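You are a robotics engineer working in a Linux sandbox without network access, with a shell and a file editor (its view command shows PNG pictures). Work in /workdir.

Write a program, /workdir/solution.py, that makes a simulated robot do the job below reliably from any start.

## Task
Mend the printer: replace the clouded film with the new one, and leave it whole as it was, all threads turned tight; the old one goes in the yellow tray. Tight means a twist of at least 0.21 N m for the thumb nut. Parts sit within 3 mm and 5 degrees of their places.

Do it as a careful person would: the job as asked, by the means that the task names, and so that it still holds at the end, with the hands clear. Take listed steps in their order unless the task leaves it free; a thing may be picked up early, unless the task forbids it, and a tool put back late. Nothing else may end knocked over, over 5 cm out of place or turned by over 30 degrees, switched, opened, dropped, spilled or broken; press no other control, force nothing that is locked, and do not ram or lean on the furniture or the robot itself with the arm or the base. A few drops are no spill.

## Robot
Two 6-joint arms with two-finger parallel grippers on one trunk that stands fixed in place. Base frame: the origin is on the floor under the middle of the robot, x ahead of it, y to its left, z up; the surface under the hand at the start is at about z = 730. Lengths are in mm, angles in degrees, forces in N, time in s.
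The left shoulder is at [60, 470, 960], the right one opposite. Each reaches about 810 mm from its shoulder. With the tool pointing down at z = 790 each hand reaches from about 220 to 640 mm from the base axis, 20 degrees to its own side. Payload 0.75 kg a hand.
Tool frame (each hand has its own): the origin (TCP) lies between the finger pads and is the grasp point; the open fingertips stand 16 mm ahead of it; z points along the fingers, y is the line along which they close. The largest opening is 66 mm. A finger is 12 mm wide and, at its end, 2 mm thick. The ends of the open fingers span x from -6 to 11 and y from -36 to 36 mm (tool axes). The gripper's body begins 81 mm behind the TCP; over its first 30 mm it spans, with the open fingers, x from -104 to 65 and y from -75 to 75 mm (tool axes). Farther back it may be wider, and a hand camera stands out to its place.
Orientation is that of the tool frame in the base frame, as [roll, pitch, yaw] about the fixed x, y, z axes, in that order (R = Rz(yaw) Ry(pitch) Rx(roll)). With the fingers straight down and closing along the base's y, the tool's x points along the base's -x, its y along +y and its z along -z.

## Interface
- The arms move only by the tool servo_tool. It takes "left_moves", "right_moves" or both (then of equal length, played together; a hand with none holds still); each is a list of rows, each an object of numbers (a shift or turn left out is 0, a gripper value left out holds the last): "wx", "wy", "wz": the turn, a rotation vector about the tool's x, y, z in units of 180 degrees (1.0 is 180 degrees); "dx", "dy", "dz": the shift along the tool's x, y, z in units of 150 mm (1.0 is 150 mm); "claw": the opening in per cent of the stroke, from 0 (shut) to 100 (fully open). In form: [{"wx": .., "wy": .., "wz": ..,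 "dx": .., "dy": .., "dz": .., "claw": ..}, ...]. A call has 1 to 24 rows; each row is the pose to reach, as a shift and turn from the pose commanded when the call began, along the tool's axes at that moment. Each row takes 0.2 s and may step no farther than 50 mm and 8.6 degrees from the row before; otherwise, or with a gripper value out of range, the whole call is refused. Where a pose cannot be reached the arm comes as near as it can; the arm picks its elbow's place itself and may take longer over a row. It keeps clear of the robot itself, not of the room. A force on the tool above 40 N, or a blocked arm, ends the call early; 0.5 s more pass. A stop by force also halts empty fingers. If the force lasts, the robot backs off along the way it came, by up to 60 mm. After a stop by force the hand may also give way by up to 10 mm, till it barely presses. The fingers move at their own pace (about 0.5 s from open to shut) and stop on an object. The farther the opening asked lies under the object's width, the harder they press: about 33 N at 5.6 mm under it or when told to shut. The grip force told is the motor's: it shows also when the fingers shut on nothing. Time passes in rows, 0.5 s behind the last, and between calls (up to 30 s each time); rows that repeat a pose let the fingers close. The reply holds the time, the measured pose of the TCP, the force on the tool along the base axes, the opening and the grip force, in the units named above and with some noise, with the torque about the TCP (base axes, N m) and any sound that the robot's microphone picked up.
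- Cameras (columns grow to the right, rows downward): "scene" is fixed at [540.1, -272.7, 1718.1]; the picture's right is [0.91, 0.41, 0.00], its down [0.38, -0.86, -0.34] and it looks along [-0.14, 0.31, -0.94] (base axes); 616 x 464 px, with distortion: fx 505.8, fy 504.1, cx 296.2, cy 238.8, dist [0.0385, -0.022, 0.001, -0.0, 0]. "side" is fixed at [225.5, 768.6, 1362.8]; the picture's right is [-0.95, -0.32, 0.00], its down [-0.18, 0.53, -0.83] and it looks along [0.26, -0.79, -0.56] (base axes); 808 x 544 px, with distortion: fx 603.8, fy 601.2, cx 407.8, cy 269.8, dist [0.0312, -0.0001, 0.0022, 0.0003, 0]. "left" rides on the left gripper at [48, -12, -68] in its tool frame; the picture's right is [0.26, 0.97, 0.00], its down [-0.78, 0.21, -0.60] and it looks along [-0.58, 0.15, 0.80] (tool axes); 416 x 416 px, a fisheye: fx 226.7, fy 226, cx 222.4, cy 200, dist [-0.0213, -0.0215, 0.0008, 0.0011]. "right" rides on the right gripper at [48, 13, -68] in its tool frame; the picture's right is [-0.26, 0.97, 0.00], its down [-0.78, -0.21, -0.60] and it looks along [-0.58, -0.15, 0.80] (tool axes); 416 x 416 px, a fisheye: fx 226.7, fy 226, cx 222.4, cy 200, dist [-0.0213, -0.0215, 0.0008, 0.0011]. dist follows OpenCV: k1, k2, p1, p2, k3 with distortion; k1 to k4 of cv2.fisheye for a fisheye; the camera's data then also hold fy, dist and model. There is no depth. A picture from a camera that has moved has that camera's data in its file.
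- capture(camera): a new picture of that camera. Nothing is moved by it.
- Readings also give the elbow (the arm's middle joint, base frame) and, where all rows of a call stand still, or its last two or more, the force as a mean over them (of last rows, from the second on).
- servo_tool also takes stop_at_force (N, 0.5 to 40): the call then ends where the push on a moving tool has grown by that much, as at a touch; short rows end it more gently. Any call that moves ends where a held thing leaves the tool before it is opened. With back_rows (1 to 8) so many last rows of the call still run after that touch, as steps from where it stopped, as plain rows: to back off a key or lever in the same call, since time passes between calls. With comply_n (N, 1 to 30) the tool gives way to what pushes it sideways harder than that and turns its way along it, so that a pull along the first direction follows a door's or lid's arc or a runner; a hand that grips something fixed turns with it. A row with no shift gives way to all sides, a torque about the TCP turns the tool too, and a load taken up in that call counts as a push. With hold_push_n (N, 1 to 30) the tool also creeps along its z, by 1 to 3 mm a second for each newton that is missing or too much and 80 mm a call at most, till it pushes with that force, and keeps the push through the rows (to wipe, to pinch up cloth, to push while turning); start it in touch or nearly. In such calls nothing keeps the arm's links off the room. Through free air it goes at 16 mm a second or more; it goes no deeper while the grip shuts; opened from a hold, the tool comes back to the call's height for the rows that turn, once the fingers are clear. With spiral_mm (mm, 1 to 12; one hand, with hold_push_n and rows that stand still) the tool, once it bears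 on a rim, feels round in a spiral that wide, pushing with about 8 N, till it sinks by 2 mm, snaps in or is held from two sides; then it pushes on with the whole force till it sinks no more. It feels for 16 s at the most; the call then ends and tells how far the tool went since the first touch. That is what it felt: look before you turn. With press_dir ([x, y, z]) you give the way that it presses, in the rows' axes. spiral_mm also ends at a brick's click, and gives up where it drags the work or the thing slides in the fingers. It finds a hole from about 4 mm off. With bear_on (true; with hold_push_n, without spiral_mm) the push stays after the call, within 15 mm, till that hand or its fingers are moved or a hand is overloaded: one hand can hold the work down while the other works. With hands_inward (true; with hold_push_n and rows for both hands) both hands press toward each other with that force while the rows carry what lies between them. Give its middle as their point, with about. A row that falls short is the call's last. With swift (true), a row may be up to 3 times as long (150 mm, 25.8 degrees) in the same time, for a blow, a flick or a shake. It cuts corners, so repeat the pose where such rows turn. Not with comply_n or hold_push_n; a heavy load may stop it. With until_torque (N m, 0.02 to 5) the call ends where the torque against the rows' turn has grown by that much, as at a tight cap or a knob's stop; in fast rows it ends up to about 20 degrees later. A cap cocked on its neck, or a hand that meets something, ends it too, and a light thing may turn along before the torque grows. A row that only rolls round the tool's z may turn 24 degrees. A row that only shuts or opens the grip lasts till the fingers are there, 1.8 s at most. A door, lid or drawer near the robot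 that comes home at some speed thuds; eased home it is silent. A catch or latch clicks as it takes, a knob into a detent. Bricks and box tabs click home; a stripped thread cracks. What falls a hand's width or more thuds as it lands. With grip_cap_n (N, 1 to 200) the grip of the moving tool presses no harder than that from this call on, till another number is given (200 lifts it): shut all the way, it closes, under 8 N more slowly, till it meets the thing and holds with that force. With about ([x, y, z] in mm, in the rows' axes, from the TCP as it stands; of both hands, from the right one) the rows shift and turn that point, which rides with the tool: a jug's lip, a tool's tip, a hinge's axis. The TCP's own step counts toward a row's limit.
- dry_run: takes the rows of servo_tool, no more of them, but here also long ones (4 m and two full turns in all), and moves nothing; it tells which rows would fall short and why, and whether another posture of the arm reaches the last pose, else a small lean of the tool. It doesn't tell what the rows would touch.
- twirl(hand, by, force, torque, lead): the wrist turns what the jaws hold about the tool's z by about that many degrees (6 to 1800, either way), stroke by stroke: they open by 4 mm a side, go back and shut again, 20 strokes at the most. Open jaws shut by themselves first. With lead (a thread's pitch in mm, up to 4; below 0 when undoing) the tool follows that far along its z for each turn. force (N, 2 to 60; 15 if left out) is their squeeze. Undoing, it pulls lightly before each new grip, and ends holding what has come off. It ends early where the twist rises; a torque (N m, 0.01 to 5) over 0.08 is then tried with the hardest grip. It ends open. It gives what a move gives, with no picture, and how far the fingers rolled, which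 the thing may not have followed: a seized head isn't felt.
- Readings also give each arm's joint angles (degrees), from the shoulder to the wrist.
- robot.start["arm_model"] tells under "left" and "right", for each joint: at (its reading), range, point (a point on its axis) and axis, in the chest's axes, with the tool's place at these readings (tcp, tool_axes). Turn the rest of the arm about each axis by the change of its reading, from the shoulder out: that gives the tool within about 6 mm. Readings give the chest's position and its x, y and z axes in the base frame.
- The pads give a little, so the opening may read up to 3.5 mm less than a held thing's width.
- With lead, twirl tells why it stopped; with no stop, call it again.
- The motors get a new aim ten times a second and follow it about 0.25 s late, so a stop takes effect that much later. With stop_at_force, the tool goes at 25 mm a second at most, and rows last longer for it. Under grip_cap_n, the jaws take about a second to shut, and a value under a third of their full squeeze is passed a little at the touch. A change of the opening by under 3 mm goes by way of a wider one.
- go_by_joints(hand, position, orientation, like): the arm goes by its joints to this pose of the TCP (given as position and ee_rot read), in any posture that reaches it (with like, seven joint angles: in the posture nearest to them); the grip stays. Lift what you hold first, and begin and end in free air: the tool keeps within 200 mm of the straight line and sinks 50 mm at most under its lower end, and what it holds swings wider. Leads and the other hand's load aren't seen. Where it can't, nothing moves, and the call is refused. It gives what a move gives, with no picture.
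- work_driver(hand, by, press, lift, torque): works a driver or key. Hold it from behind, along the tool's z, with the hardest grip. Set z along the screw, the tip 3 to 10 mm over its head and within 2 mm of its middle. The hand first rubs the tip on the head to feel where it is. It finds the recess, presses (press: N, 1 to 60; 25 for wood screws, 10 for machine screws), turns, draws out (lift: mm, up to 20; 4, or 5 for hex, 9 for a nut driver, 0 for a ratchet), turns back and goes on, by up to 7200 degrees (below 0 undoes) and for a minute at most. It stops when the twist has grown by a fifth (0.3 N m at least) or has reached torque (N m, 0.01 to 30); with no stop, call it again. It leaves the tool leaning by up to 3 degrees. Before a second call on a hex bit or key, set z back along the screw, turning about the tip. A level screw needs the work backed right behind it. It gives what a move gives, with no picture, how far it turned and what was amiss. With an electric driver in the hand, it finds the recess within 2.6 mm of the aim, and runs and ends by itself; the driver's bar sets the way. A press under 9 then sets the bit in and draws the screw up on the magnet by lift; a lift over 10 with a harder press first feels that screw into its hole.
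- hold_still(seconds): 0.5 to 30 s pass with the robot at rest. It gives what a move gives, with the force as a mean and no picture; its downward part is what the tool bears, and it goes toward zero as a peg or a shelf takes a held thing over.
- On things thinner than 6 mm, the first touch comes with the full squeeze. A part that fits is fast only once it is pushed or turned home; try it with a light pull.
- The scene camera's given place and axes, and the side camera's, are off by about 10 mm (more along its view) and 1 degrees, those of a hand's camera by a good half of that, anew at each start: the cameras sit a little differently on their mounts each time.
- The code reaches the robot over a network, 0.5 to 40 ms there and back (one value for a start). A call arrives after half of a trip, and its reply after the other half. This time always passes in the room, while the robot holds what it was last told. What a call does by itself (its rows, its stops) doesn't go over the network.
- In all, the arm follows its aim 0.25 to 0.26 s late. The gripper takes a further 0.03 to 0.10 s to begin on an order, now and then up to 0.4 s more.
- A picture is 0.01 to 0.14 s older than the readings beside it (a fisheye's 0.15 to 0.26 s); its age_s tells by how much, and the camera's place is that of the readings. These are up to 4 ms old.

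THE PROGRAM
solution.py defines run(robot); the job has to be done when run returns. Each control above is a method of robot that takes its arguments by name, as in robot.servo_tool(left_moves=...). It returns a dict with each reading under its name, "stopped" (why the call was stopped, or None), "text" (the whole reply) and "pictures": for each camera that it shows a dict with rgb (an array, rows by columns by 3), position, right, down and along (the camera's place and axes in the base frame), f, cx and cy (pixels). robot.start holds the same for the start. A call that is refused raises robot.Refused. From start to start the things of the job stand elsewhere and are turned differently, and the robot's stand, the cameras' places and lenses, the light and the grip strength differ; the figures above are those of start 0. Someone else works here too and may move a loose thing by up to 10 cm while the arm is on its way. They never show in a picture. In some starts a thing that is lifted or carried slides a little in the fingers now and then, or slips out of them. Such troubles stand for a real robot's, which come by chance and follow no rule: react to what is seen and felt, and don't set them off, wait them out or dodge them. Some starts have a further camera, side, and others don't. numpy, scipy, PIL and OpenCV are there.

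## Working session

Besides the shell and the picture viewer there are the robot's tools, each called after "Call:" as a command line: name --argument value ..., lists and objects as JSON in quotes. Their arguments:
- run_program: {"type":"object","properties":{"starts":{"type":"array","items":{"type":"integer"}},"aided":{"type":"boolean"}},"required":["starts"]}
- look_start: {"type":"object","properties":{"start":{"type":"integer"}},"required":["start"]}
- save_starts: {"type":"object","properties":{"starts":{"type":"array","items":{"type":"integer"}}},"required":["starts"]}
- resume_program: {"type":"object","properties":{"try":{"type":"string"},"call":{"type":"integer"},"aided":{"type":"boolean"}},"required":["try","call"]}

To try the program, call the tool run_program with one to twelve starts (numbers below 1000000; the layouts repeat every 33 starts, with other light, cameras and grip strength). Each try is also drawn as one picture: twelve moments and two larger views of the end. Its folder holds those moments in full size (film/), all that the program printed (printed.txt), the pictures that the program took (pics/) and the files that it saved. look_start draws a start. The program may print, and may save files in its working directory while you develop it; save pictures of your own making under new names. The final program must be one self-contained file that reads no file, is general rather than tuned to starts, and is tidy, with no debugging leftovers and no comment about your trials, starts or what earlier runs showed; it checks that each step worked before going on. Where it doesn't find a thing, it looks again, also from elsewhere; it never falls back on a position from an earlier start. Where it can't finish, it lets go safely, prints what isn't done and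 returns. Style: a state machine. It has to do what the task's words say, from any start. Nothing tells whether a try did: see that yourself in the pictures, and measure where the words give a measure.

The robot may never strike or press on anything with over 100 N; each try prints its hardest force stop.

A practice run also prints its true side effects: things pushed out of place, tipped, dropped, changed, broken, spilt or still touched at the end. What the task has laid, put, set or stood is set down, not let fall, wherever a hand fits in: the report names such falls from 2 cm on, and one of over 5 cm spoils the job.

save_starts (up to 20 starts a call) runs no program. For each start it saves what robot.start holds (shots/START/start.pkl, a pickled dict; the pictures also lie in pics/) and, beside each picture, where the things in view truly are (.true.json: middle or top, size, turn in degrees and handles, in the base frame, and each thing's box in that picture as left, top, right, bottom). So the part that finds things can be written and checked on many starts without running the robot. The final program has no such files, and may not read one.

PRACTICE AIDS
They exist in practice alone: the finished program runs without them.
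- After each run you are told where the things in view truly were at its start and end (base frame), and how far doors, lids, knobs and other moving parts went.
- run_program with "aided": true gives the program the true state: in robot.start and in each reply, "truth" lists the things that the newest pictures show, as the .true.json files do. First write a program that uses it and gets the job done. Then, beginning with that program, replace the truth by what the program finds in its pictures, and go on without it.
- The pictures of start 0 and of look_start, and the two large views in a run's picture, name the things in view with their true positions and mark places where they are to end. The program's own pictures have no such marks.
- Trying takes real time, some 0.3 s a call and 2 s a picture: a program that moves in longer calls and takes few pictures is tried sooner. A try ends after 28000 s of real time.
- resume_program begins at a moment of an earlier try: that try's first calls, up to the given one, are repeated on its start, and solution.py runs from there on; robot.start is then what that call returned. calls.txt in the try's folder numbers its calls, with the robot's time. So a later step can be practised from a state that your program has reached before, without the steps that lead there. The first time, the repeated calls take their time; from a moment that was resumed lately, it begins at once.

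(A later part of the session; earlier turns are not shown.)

View /workdir/tmp/ov.png

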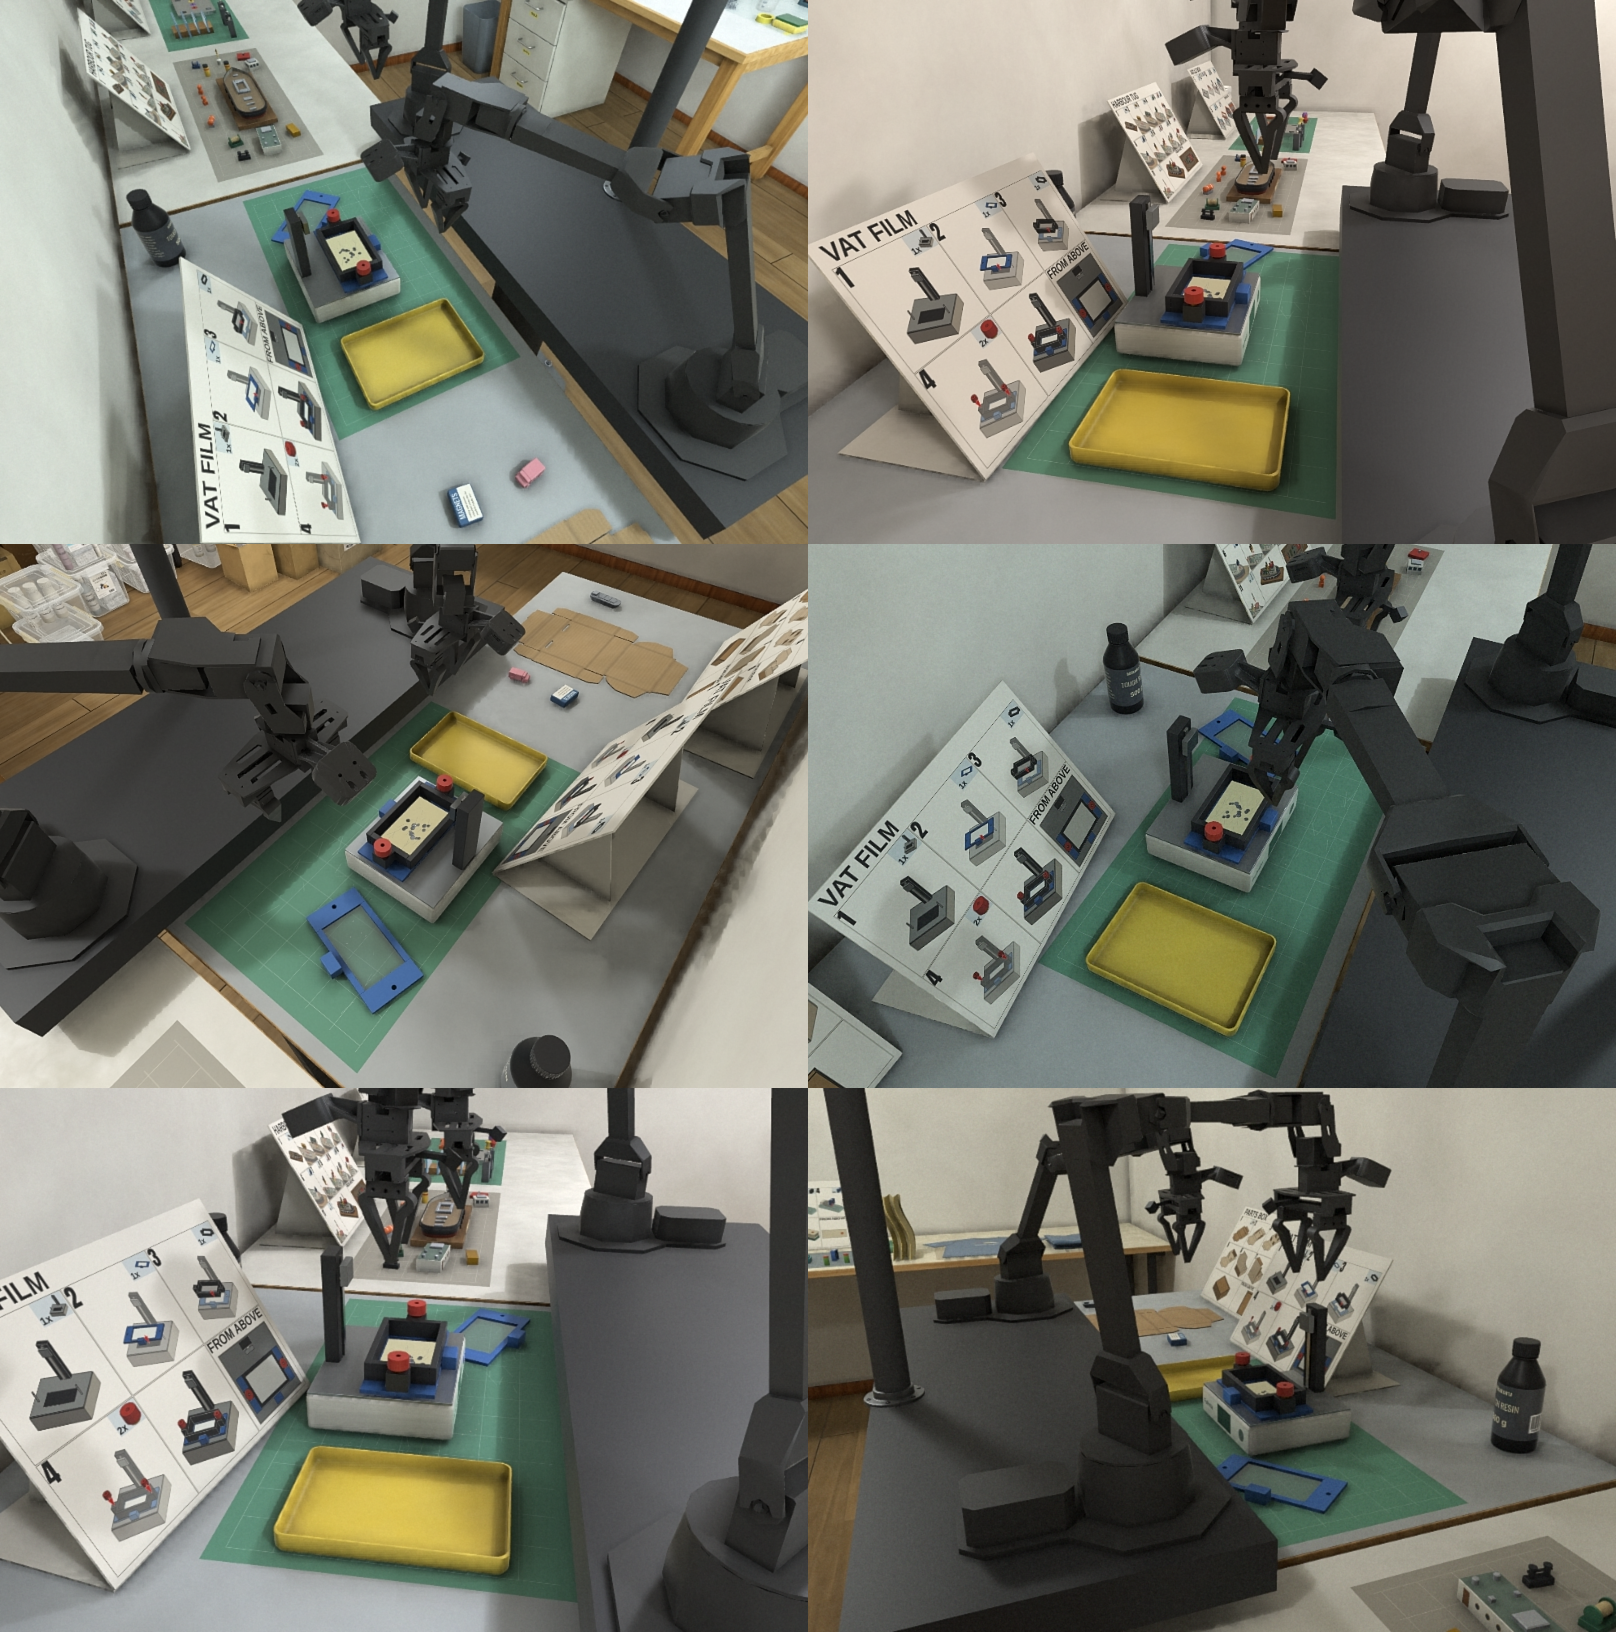

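```bash
cd /workdir; mkdir -p dev; cat > dev/base0.py <<'E'
import numpy as np, cv2, pickle
from scipy.spatial.transform import Rotation as Rot
DOWN=np.diag([-1.,1,-1])
def Rz(a): return Rot.from_euler('z',a,degrees=True).as_matrix()
def Ry(a): return Rot.from_euler('y',a,degrees=True).as_matrix()
def Rx(a): return Rot.from_euler('x',a,degrees=True).as_matrix()
class Rig:
    def __init__(s,robot):
        s.r=robot; s.last=robot.start; s.n=0
    def pose(s,h):
        return np.array(s.last[h+'_position'],float), Rot.from_euler('xyz',s.last[h+'_ee_rot'],degrees=True).as_matrix()
    def call(s,name,**k):
        r=getattr(s.r,name)(**k)
        if 'left_position' in r: s.last=r
        return r
    def show(s,h,tag=''):
        L=s.last
        print(tag,h,'t',L['time'],L[h+'_position'],L[h+'_ee_rot'],'F',L[h+'_contact_force'],'T',L[h+'_torque'],'w',L[h+'_gripper_width'],L[h+'_grip_force'],'q',L[h+'_joint angles'],L['stopped'])
    def rel(s,h,dp,dR=None,claw=None,step=30,astep=8,hold=0,**k):
        p,R=s.pose(h)
        d=R.T@np.array(dp,float); w=np.zeros(3) if dR is None else R.T@Rot.from_matrix(dR).as_rotvec(degrees=True)
        n=max(1,int(np.ceil(max(np.linalg.norm(d)/step,np.linalg.norm(w)/astep))))
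        n=min(n,24-hold)
        rows=[]
        for i in list(range(1,n+1))+[n]*hold:
            f=i/n
            row=dict(zip(['dx','dy','dz','wx','wy','wz'],[float(x) for x in list(d*f/150)+list(w*f/180)]))
            if claw is not None: row['claw']=claw
            rows.append(row)
        return s.call('servo_tool',**{h+'_moves':rows},**k)
    def go(s,h,p,R,it=1,**k):
        for i in range(it):
            p0,R0=s.pose(h)
            r=s.rel(h,np.array(p)-p0,R@R0.T,**k)
        return r
    def snap(s,cam,tag=''):
        r=s.r.capture(camera=cam)
        pic=r['pictures'][cam]
        pickle.dump({'pic':pic,'cam':cam,'tag':tag,'read':{k:v for k,v in s.last.items() if k not in('pictures','arm_model')},'truth':r.get('truth')},open(f'snap{s.n:03d}.pkl','wb'))
        s.n+=1
        return r
E
cat dev/base0.py > solution.py; cat >> solution.py <<'E'
def run(robot):
    g=Rig(robot)
    c=np.array([433,-25,790.])
    r=g.go('left',[330,330,1000],DOWN)
    print(r.keys(), r['pictures'].keys()); print(r['text'])
    for p,R in [(c+[-60,0,160],DOWN),(c+[-60,0,90],DOWN),(c+[-60,0,60],DOWN),(c+[-40,-86,130],DOWN),(c+[0,-86,90],Rz(-30)@DOWN),(c+[0,-86,90],Rz(-90)@DOWN),([458,-262,900],DOWN),([458,-262,900],Rz(60)@DOWN),([458,-282,870],Rz(90)@DOWN),([458,-282,800],Rz(90)@DOWN)]:
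        print('target',p)
        for i in range(3):
            g.go('right',p,R); g.show('right')
        r=g.snap('right')
    print(r.keys()); print(r['text']); print(r.get('truth'))
E
```

```text
(no output)
```

Call:
run_program --starts '[0]' --aided true

```text
start 0: the program ran to its end; ended at 34 s after 41 calls; force stops 0; side effects: none; picture: runs/003_start0/film.png
truly, at the start (base frame, mm): new film middle [458.0, -214.0, 740.0], turned 2.0 degrees; vat frame middle [433.0, -25.0, 809.0], turned -90.0 degrees; thumb nut middle [433.0, 61.0, 832.0], turned -90.0 degrees; thumb nut middle [433.0, -111.0, 832.0], turned -90.0 degrees; clouded film middle [423.0, -25.0, 800.0], turned -90.0 degrees; yellow tray top [405.0, 225.0, 734.0], turned -90.0 degrees; yellow tray middle [405.0, 225.0, 742.0], turned -90.0 degrees; small printer middle [455.0, -25.0, 837.0], turned -90.0 degrees
truly, at the end (base frame, mm): new film middle [458.0, -214.0, 740.0], turned 2.0 degrees; vat frame middle [433.0, -25.0, 809.0], turned -90.0 degrees; thumb nut middle [433.0, 61.0, 832.0], turned -90.0 degrees; thumb nut middle [433.0, -111.0, 832.0], turned -90.0 degrees; clouded film middle [423.0, -25.0, 800.0], turned -90.0 degrees; yellow tray top [405.0, 225.0, 734.0], turned -90.0 degrees; small printer middle [455.0, -25.0, 837.0], turned -90.0 degrees; towing bollard middle [545.0, -555.0, 743.0], turned -98.0 degrees; yellow tray middle [405.0, 225.0, 742.0], turned -90.0 degrees; deckhouse middle [460.0, -598.0, 747.0], turned -95.0 degrees; printed van middle [335.0, 515.0, 739.0], turned 10.0 degrees; sealed resin bottle middle [790.0, -250.0, 822.0], turned -98.0 degrees; magnet tin middle [455.0, 510.0, 738.0], turned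 -98.0 degrees; ballast block middle [380.0, -625.0, 739.0], turned -82.0 degrees; towing winch middle [550.0, -635.0, 744.0], turned -80.0 degrees; brown parts box right front ear middle [296.0, 616.0, 731.0], turned to -0.0 degrees (shut 90.0, open 0.0)
truly, parts that move: brown parts box right front ear turns from 90 (shut) to 0 (open) degrees: -0 at the start, -0 to -0 on the way, -0 at the end; brown parts box right side turns from 90 (shut) to 0 (open) degrees: 0 at the start, 0 to 0 on the way, 0 at the end; brown parts box right back ear turns from 90 (shut) to 0 (open) degrees: 0 at the start, 0 to 0 on the way, 0 at the end
9.8, 0.0, -90.4] F [5.3, 2.2, 4.0] T [-0.28, 0.35, 0.03] w 66.0 0.2 q [25.2, 31.2, 0.0, 97.8, 0.0, 51.2, -64.5] None
dict_keys(['stopped', 'text', 'taken', 'truth', 'pictures'])
taken
[{'name': 'new film', 'centre': [458.0, -214.0, 740.0], 'size': [196.0, 116.0, 20.0], 'yaw': 2.0, 'tilt': 0, 'foot_top_z': [730.0, 750.0]}, {'name': 'vat frame', 'centre': [433.0, -25.0, 809.0], 'size': [196.0, 94.0, 26.0], 'yaw': -90.0, 'tilt': 0, 'foot_top_z': [796.0, 822.0]}, {'name': 'thumb nut', 'centre': [433.0, 61.0, 832.0], 'size': [28.0, 28.0, 20.0], 'yaw': -90.0, 'tilt': 0, 'foot_top_z': [822.0, 842.0]}, {'name': 'thumb nut', 'centre': [433.0, -111.0, 832.0], 'size': [28.0, 28.0, 20.0], 'yaw': -90.0, 'tilt': 0, 'foot_top_z': [822.0, 842.0]}, {'name': 'clouded film', 'centre': [423.0, -25.0, 800.0], 'size': [196.0, 116.0, 20.0], 'yaw': -90.0, 'tilt': 0, 'foot_top_z': [790.0, 810.0]}, {'name': 'yellow tray', 'top': [405.0, 225.0, 734.0], 'size': [148.0, 228.0], 'yaw': -90.0}, {'name': 'small printer', 'centre': [455.0, -25.0, 837.0], 'size': [214.0, 190.0, 215.0], 'yaw': -90.0, 'tilt': 0, 'foot_top_z': [730.0, 945.0]}, {'name': 'towing bollard', 'centre':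 [545.0, -555.0, 743.0], 'size': [14.0, 34.0, 26.0], 'yaw': -98.0, 'tilt': 0, 'foot_top_z': [730.0, 755.0]}, {'name': 'yellow tray', 'centre': [405.0, 225.0, 742.0], 'size': [160.0, 240.0, 25.0], 'yaw': -90.0, 'tilt': 0, 'foot_top_z': [730.0, 755.0]}, {'name': 'deckhouse', 'centre': [460.0, -598.0, 747.0], 'size': [110.0, 52.0, 34.0], 'yaw': -95.0, 'tilt': 0, 'foot_top_z': [730.0, 764.0]}, {'name': 'printed van', 'centre': [335.0, 515.0, 739.0], 'size': [48.0, 24.0, 19.0], 'yaw': 10.0, 'tilt': 0, 'foot_top_z': [730.0, 749.0]}, {'name': 'sealed resin bottle', 'centre': [790.0, -250.0, 822.0], 'size': [72.0, 72.0, 185.0], 'yaw': -98.0, 'tilt': 0, 'foot_top_z': [730.0, 915.0]}, {'name': 'magnet tin', 'centre': [455.0, 510.0, 738.0], 'size': [54.0, 40.0, 17.0], 'yaw': -98.0, 'tilt': 0, 'foot_top_z': [730.0, 747.0]}, {'name': 'ballast block', 'centre': [380.0, -625.0, 739.0], 'size': [50.0, 24.0, 18.0], 'yaw': -82.0, 'tilt': 0, 'foot_top_z': [730.0, 748.0]}, {'name': 'towing winch', 'centre': [550.0, -635.0, 744.0], 'size': [24.0, 38.0, 29.0], 'yaw': -80.0, 'tilt': 0, 'foot_top_z': [730.0, 759.0]}, {'name': 'brown parts box right front ear', 'centre': [296.0, 616.0, 731.0], 'handles': [[274.0, 620.0, 731.0]], 'moves': 'turns', 'axis': [0.0, 1.0, 0.0], 'pivot': [325.0, 615.0, 731.0], 'now': -0.0, 'shut_open': [90.0, 0.0]}]
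```

```bash
cd /workdir; R=runs/003_start0; ls $R $R/pics | head -60 | tr '\n' ' '; cut -c1-220 $R/printed.txt | head -75; head -5 $R/calls.txt | cut -c1-300
cat > dev/mont.py <<'E'
import sys,pickle,glob,cv2,numpy as np
# usage: mont.py out scale cols files...
out,sc,cols=sys.argv[1],float(sys.argv[2]),int(sys.argv[3])
ims=[]
for f in sys.argv[4:]:
    im=pickle.load(open(f,'rb'))['pic']['rgb'][...,::-1].copy() if f.endswith('pkl') else cv2.imread(f)
    im=cv2.resize(im,None,fx=sc,fy=sc,interpolation=cv2.INTER_CUBIC if sc>1 else cv2.INTER_AREA)
    cv2.putText(im,f.split('/')[-1],(3,12),0,0.45,(0,255,255),1)
    ims.append(im)
H=max(i.shape[0] for i in ims);W=max(i.shape[1] for i in ims)
ims=[cv2.copyMakeBorder(i,0,H-i.shape[0],0,W-i.shape[1],0) for i in ims]
while len(ims)%cols: ims.append(ims[0]*0)
cv2.imwrite(out,np.vstack([np.hstack(ims[i:i+cols]) for i in range(0,len(ims),cols)]))
E
python3 dev/mont.py tmp/m.png 1.5 3 $(find $R -name 'snap00[0-8].pkl'|sort)
```

```text
runs/003_start0: calls.txt film film.png pics printed.txt snap000.pkl snap001.pkl snap002.pkl snap003.pkl snap004.pkl snap005.pkl snap006.pkl snap007.pkl snap008.pkl snap009.pkl solution.py  runs/003_start0/pics: 000_left.json 000_left.png 000_right.json 000_right.png 000_scene.json 000_scene.png 000_side.json 000_side.png 006_right.json 006_right.png 010_right.json 010_right.png 014_right.json 014_right.png 019_right.json 019_right.png 023_right.json 023_right.png 028_right.json 028_right.png 033_right.json 033_right.png 037_right.json 037_right.png 042_right.json 042_right.png 046_right.json 046_right.png dict_keys(['stopped', 'text', 'time', 'left_position', 'left_ee_rot', 'left_contact_force', 'left_torque', 'left_gripper_width', 'left_grip_force', 'left_joint angles', 'left_elbow', 'right_position',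 'right_ee_rot', 'ri
time: 2.0
left_position: [330.3, 328.3, 996.7]
left_ee_rot: [180.0, -0.8, -180.0]
left_contact_force: [11.0, -6.3, 2.7]
left_torque: [0.23, 0.31, 0.06]
left_gripper_width: 66.0
left_grip_force: 0.0
left_joint angles: [27.4, -8.2, 0.0, 111.5, 0.4, 77.5, 27.3]
left_elbow: [74.1, 462.9, 1265.1]
right_position: [263.9, -120.0, 1077.3]
right_ee_rot: [-179.4, -0.2, -179.9]
right_contact_force: [-0.7, -2.1, -1.3]
right_torque: [0.19, -0.05, 0.0]
right_gripper_width: 66.0
right_grip_force: 0.0
right_joint angles: [59.8, 9.6, 0.0, 74.5, -0.1, 96.5, 59.6]
right_elbow: [115.0, -375.9, 1245.9]
left joints allow a turn about the tool's z of: [200.0, -140.0]
chest position: [-0.0, -0.1, 959.9]
chest axes: [[1.0, 0.0, 0.0], [0.0, 1.0, 0.0], [0.0, 0.0, 1.0]]
target [373. -25. 950.]
 right t 4.0 [372.5, -24.5, 952.9] [-180.0, -0.1, -179.9] F [-15.7, -22.2, -5.3] T [0.25, -0.27, -0.04] w 66.0 0.0 q [54.9, 41.9, 0.0, 46.3, 0.1, 91.9, 54.7] None
 right t 4.7 [373.0, -23.8, 950.2] [179.9, -0.1, -179.9] F [4.6, 7.7, 6.2] T [-0.3, 0.3, 0.0] w 66.0 0.0 q [54.9, 42.0, 0.0, 46.7, 0.1, 91.3, 54.7] None
 right t 5.5 [372.8, -25.1, 944.5] [-179.7, -0.3, -180.0] F [8.5, 13.0, 5.2] T [-0.3, 0.29, 0.04] w 66.0 0.1 q [54.8, 42.0, 0.0, 47.7, 0.1, 90.7, 54.8] None
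target [373. -25. 880.]
 right t 6.7 [374.4, -24.2, 890.6] [179.4, 0.6, 180.0] F [2.2, 3.5, 5.0] T [-0.27, 0.28, 0.02] w 66.0 0.2 q [54.9, 42.6, 0.0, 57.0, -0.1, 79.6, 54.8] None
 right t 7.4 [373.7, -24.9, 879.6] [179.8, 0.3, 180.0] F [1.7, 4.1, 5.4] T [-0.37, 0.24, 0.02] w 66.0 0.0 q [54.9, 43.3, 0.0, 57.9, -0.1, 78.5, 54.8] None
 right t 8.1 [372.5, -24.6, 878.1] [179.7, 0.0, -180.0] F [-2.7, -3.8, 2.3] T [0.15, -0.21, 0.01] w 66.0 0.1 q [54.9, 43.4, 0.0, 58.0, 0.2, 78.4, 54.8] None
target [373. -25. 850.]
 right t 8.9 [372.6, -24.5, 851.9] [-179.8, -0.4, 180.0] F [1.8, 4.5, 5.5] T [-0.29, 0.25, -0.03] w 66.0 0.2 q [54.9, 45.5, 0.0, 59.2, 0.2, 75.7, 54.8] None
 right t 9.6 [373.2, -25.9, 846.2] [-179.6, 0.0, 180.0] F [3.5, 4.6, 4.3] T [-0.28, 0.33, 0.01] w 66.0 0.0 q [54.9, 45.6, 0.0, 60.2, -0.2, 74.7, 54.8] None
 right t 10.4 [372.3, -26.1, 844.7] [-179.7, -0.2, 179.9] F [6.5, 9.9, 2.6] T [-0.4, 0.19, 0.08] w 66.0 0.0 q [54.9, 45.6, 0.0, 60.5, 0.0, 74.4, 54.9] None
target [ 393. -111.  920.]
 right t 11.7 [392.9, -109.9, 907.7] [-179.2, -0.8, 179.7] F [13.6, 15.6, -2.4] T [0.33, -0.27, -0.03] w 66.0 0.0 q [47.2, 30.8, 0.0, 74.5, 0.1, 75.8, 47.4] None
 right t 12.5 [392.8, -112.3, 919.9] [180.0, -0.3, -179.8] F [13.9, 14.4, -2.5] T [0.3, -0.33, -0.01] w 66.0 0.0 q [47.0, 29.2, 0.0, 74.9, 0.2, 76.1, 46.7] None
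 right t 13.2 [392.7, -112.5, 920.1] [180.0, -0.3, -179.8] F [2.9, 3.4, -5.1] T [0.34, -0.25, -0.06] w 66.0 0.1 q [47.0, 29.2, 0.0, 75.0, 0.2, 76.1, 46.7] None
target [ 433. -111.  880.]
 right t 14.7 [430.1, -110.9, 897.6] [178.7, 0.5, 150.2] F [-13.4, -12.8, 0.0] T [-0.25, 0.35, 0.06] w 66.0 0.0 q [44.2, 34.8, 0.0, 69.6, -0.1, 74.2, 74.0] None
 right t 15.4 [434.1, -110.2, 880.3] [179.7, 0.2, 149.9] F [-14.2, -14.1, -0.9] T [-0.08, 0.09, 0.03] w 66.0 0.0 q [43.9, 37.4, 0.0, 68.5, -0.1, 73.8, 74.0] None
 right t 16.1 [434.7, -110.5, 879.7] [179.8, 0.0, 149.8] F [-16.4, -14.2, -2.2] T [0.21, -0.35, -0.02] w 66.0 0.0 q [43.8, 37.6, 0.0, 68.2, 0.1, 74.0, 73.9] None
target [ 433. -111.  880.]
 right t 18.3 [433.8, -111.4, 878.3] [-179.7, 0.1, 90.4] F [-1.5, -0.4, 1.9] T [-0.31, 0.31, 0.05] w 66.0 0.0 q [43.8, 37.7, 0.0, 68.3, 0.2, 74.2, 133.3] None
 right t 19.1 [434.5, -110.6, 878.1] [-179.9, -0.1, 89.4] F [7.6, 5.8, 3.8] T [-0.29, 0.37, 0.05] w 66.0 0.0 q [43.8, 37.7, 0.0, 68.3, 0.2, 73.9, 134.3] None
 right t 20.0 [432.4, -111.8, 876.2] [-179.7, 0.4, 89.7] F [11.6, 9.4, 2.3] T [-0.24, 0.32, -0.06] w 66.0 0.1 q [43.9, 37.7, 0.0, 68.8, -0.1, 74.0, 134.2] None
target [458, -262, 900]
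 right t 23.0 [456.1, -260.6, 892.1] [-179.7, -1.1, -180.0] F [16.9, 9.2, -2.2] T [-0.24, 0.34, 0.0] w 66.0 0.1 q [27.7, 24.0, 0.0, 89.2, 0.3, 67.9, 27.5] None
 right t 23.7 [457.4, -261.2, 900.1] [179.9, -0.1, -179.9] F [15.6, 9.2, -1.3] T [-0.12, 0.36, -0.06] w 66.0 0.0 q [27.6, 22.9, 0.0, 89.3, 0.2, 67.9, 27.4] None
 right t 24.4 [458.3, -261.9, 900.5] [179.9, 0.0, -179.9] F [14.3, 8.1, -0.6] T [-0.15, 0.45, -0.06] w 66.0 0.0 q [27.5, 22.8, 0.0, 89.4, 0.1, 67.8, 27.4] None
target [458, -262, 900]
 right t 26.6 [459.1, -264.2, 900.3] [-179.6, 0.2, -120.3] F [9.9, 5.3, -3.3] T [-0.06, 0.05, -0.02] w 66.0 0.1 q [27.4, 22.7, 0.0, 89.7, -0.3, 67.4, -32.2] None
 right t 27.3 [458.4, -263.3, 900.4] [-179.9, 0.2, -120.1] F [3.4, 1.1, -6.1] T [0.14, -0.46, -0.03] w 66.0 0.1 q [27.4, 22.6, 0.0, 89.7, 0.0, 67.5, -32.6] None
 right t 28.1 [456.5, -262.1, 900.5] [-180.0, 0.0, -119.8] F [-2.1, -2.2, -5.8] T [0.29, -0.38, -0.01] w 66.0 0.1 q [27.7, 22.6, 0.0, 89.6, 0.0, 67.8, -32.6] None
target [458, -282, 870]
 right t 29.6 [460.4, -277.8, 881.7] [-178.9, 0.6, -90.0] F [6.0, 4.3, 4.3] T [-0.24, 0.34, 0.01] w 66.0 0.1 q [25.6, 22.7, 0.0, 93.5, 0.1, 62.6, -64.5] None
 right t 30.3 [459.4, -281.5, 874.3] [-179.5, 0.3, -89.8] F [-0.7, 2.0, 4.1] T [-0.07, 0.18, -0.05] w 66.0 0.0 q [25.2, 23.3, 0.0, 94.1, 0.1, 62.1, -65.1] None
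 right t 31.0 [458.0, -282.0, 870.6] [-179.9, 0.2, -89.8] F [2.7, 1.7, 6.1] T [-0.19, 0.41, -0.07] w 66.0 0.0 q [25.2, 23.6, 0.0, 94.4, 0.1, 61.8, -65.1] None
target [458, -282, 800]
 right t 32.2 [457.9, -282.0, 801.2] [179.8, 0.0, -89.8] F [3.6, 2.1, 5.0] T [-0.13, 0.34, -0.04] w 66.0 0.1 q [25.2, 31.0, 0.0, 97.3, 0.1, 52.0, -65.1] None
 right t 32.9 [459.1, -283.2, 798.9] [-179.9, -0.3, -90.2] F [3.9, 1.4, 6.9] T [-0.12, 0.4, 0.01] w 66.0 0.1 q [25.2, 31.2, 0.0, 97.4, -0.4, 51.4, -64.3] None
 right t 33.7 [457.0, -282.7, 797.6] [179.8, 0.0, -90.4] F [5.3, 2.2, 4.0] T [-0.28, 0.35, 0.03] w 66.0 0.2 q [25.2, 31.2, 0.0, 97.8, 0.0, 51.2, -64.5] None
dict_keys(['stopped', 'text', 'taken', 'truth', 'pictures'])
taken
[{'name': 'new film', 'centre': [458.0, -214.0, 740.0], 'size': [196.0, 116.0, 20.0], 'yaw': 2.0, 'tilt': 0, 'foot_top_z': [730.0, 750.0]}, {'name': 'vat frame', 'centre': [433.0, -25.0, 809.0], 'size': [196.0, 94.0, 26.
1 2.0 s servo_tool
2 4.0 s servo_tool
3 4.7 s servo_tool
4 5.5 s servo_tool
5 5.5 s capture
```

View /workdir/tmp/m.png

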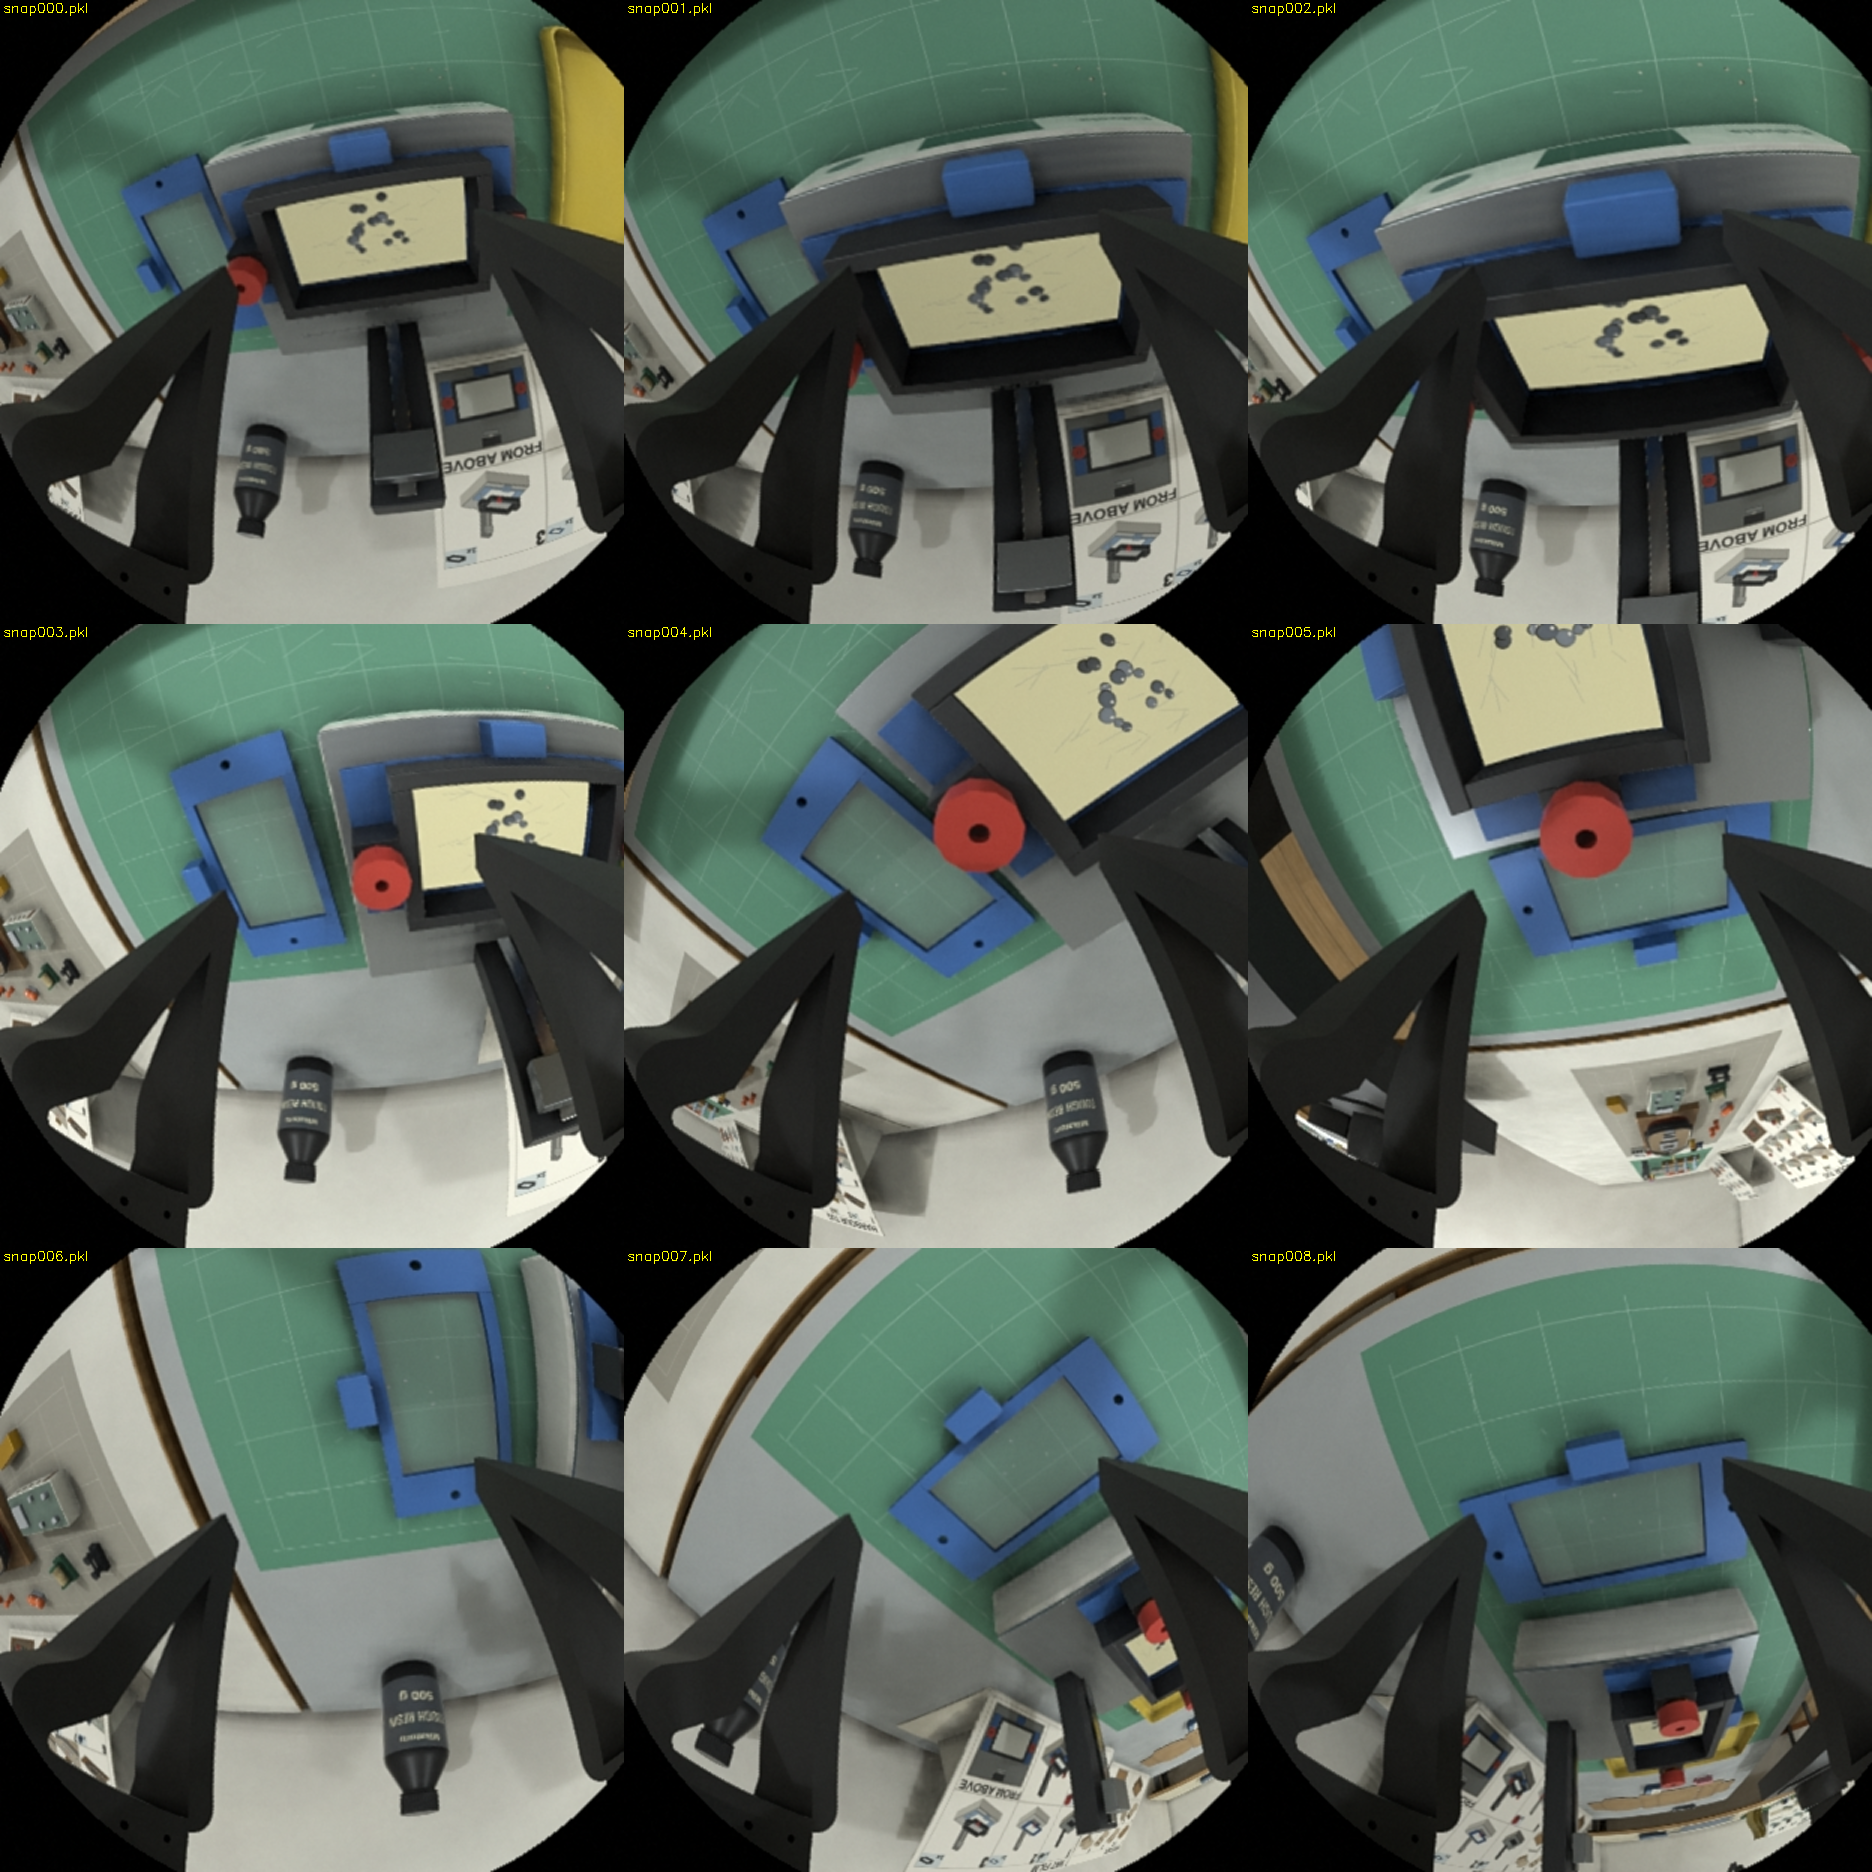

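```bash
cd /workdir; python3 dev/mont.py tmp/m.png 0.9 5 $(for i in 1 2 3 4 5 6 7 8 9 10; do echo shots/$i/pics/000_right.png; done; for i in 1 2 3 4 5 6 7 8 9 10; do echo shots/$i/pics/000_left.png; done)
python3 - <<'E'
import pickle,numpy as np
from scipy.spatial.transform import Rotation as Rot
np.set_printoptions(precision=4,suppress=True,linewidth=200)
for h in ['left','right']:
    A=[]
    for s in range(33):
        d=pickle.load(open(f'/workdir/shots/{s}/start.pkl','rb'));p=d['pictures'][h]
        R=Rot.from_euler('xyz',d[h+'_ee_rot'],degrees=True).as_matrix()
        A.append(np.r_[R.T@(p['position']-d[h+'_position']),R.T@p['right'],R.T@p['down'],R.T@p['along'],p['f'],p['fy'],p['cx'],p['cy'],p['dist']])
    print(np.mean(A,0));print(np.std(A,0))
E
```

```text
[ 47.6127 -12.5336 -68.6743   0.2559   0.9667  -0.      -0.7759   0.2054  -0.5965  -0.5767   0.1527   0.8026 226.7    226.     222.4    200.      -0.0213  -0.0215   0.0008   0.0011]
[0.5023 0.3693 0.6076 0.0007 0.0002 0.0012 0.0005 0.0009 0.0007 0.0007 0.001  0.0005 0.     0.     0.     0.     0.     0.     0.     0.    ]
[ 47.7977  12.4715 -68.6823  -0.2562   0.9666   0.0001  -0.7757  -0.2055  -0.5967  -0.5768  -0.1529   0.8025 226.7    226.     222.4    200.      -0.0213  -0.0215   0.0008   0.0011]
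[0.8534 0.8561 0.2115 0.0008 0.0002 0.0011 0.0006 0.0011 0.0008 0.0008 0.0009 0.0006 0.     0.     0.     0.     0.     0.     0.     0.    ]
```

View /workdir/tmp/m.png

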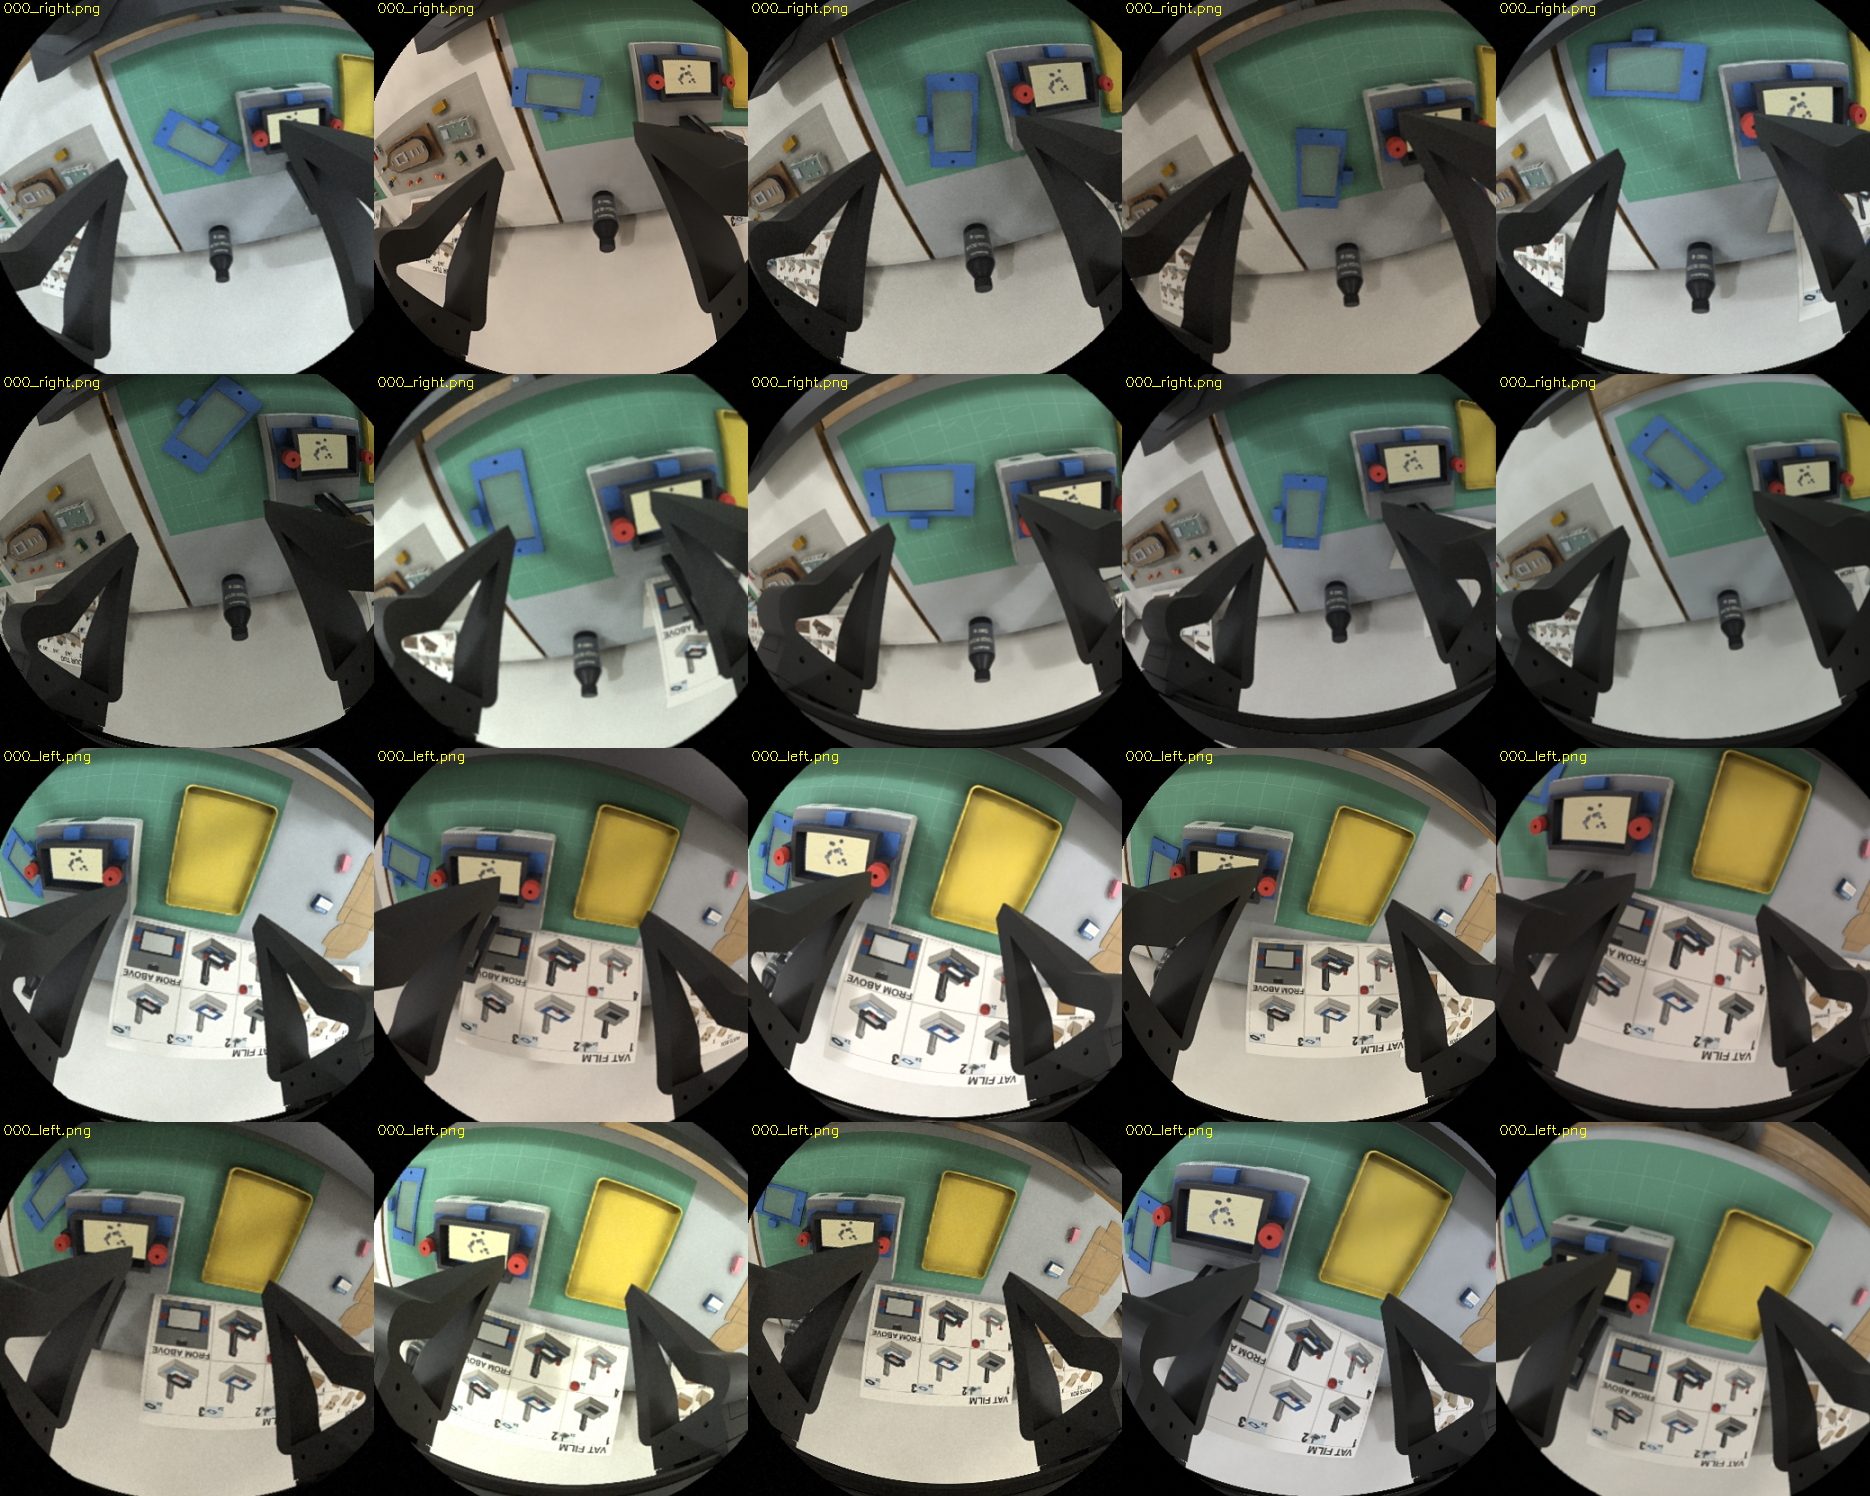

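```bash
cd /workdir; cat dev/base0.py > solution.py; cat >> solution.py <<'E'
def run(robot):
    g=Rig(robot)
    T={t['name']:t for t in robot.start['truth'] if 'centre' in t}
    c=np.array(T['vat frame']['centre']); c[2]=790
    rng=np.random.default_rng(int(abs(c[0]+c[1])))
    g.go('left',[330,c[1]+380,1000],DOWN)
    for h,s in (('right',-1),('left',1)):
        g.go(h,[380,c[1]+s*330,1150],Ry(-65)@DOWN)
        for w in (100,75,50,25,0):
            g.rel(h,[0,0,0],claw=w,hold=3); g.show(h); g.snap(h,'finger')
        g.go(h,c+[-80,s*100,200],DOWN,claw=100); g.snap(h,'view')
        views=[([-40,0,200],0,0,0),([-60,0,140],0,0,0),([-70,0,80],0,0,0),([-90,0,70],0,-25,0),([-70,s*60,120],-s*30,0,0),([-20,s*120,130],-s*60,0,0),([0,s*160,130],-s*90,0,0),([0,s*190,80],-s*90,-20,0),([0,s*160,160],-s*20,0,0),([0,s*86,100],0,0,0),([0,s*86,100],s*45,0,0),([0,s*86,100],s*90,0,0),([0,s*86,100],s*135,0,0),([0,s*86,100],s*90,0,0),([0,s*86,100],s*45,0,0),([0,s*86,100],0,0,0),([0,s*86,75],s*45,0,0),([0,s*86,200],0,0,0),([-20,s*220,160],0,0,0),([-90,s*220,120],-s*30,0,0),([-70,-s*40,220],0,10,0)]
        for p,yaw,pit,rol in views:
            g.go(h,c+p,Rz(yaw)@Ry(pit)@Rx(rol)@DOWN); g.show(h); g.snap(h,'view')
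        g.go(h,[330,c[1]+s*380,1000],DOWN)
E
```

```text
(no output)
```

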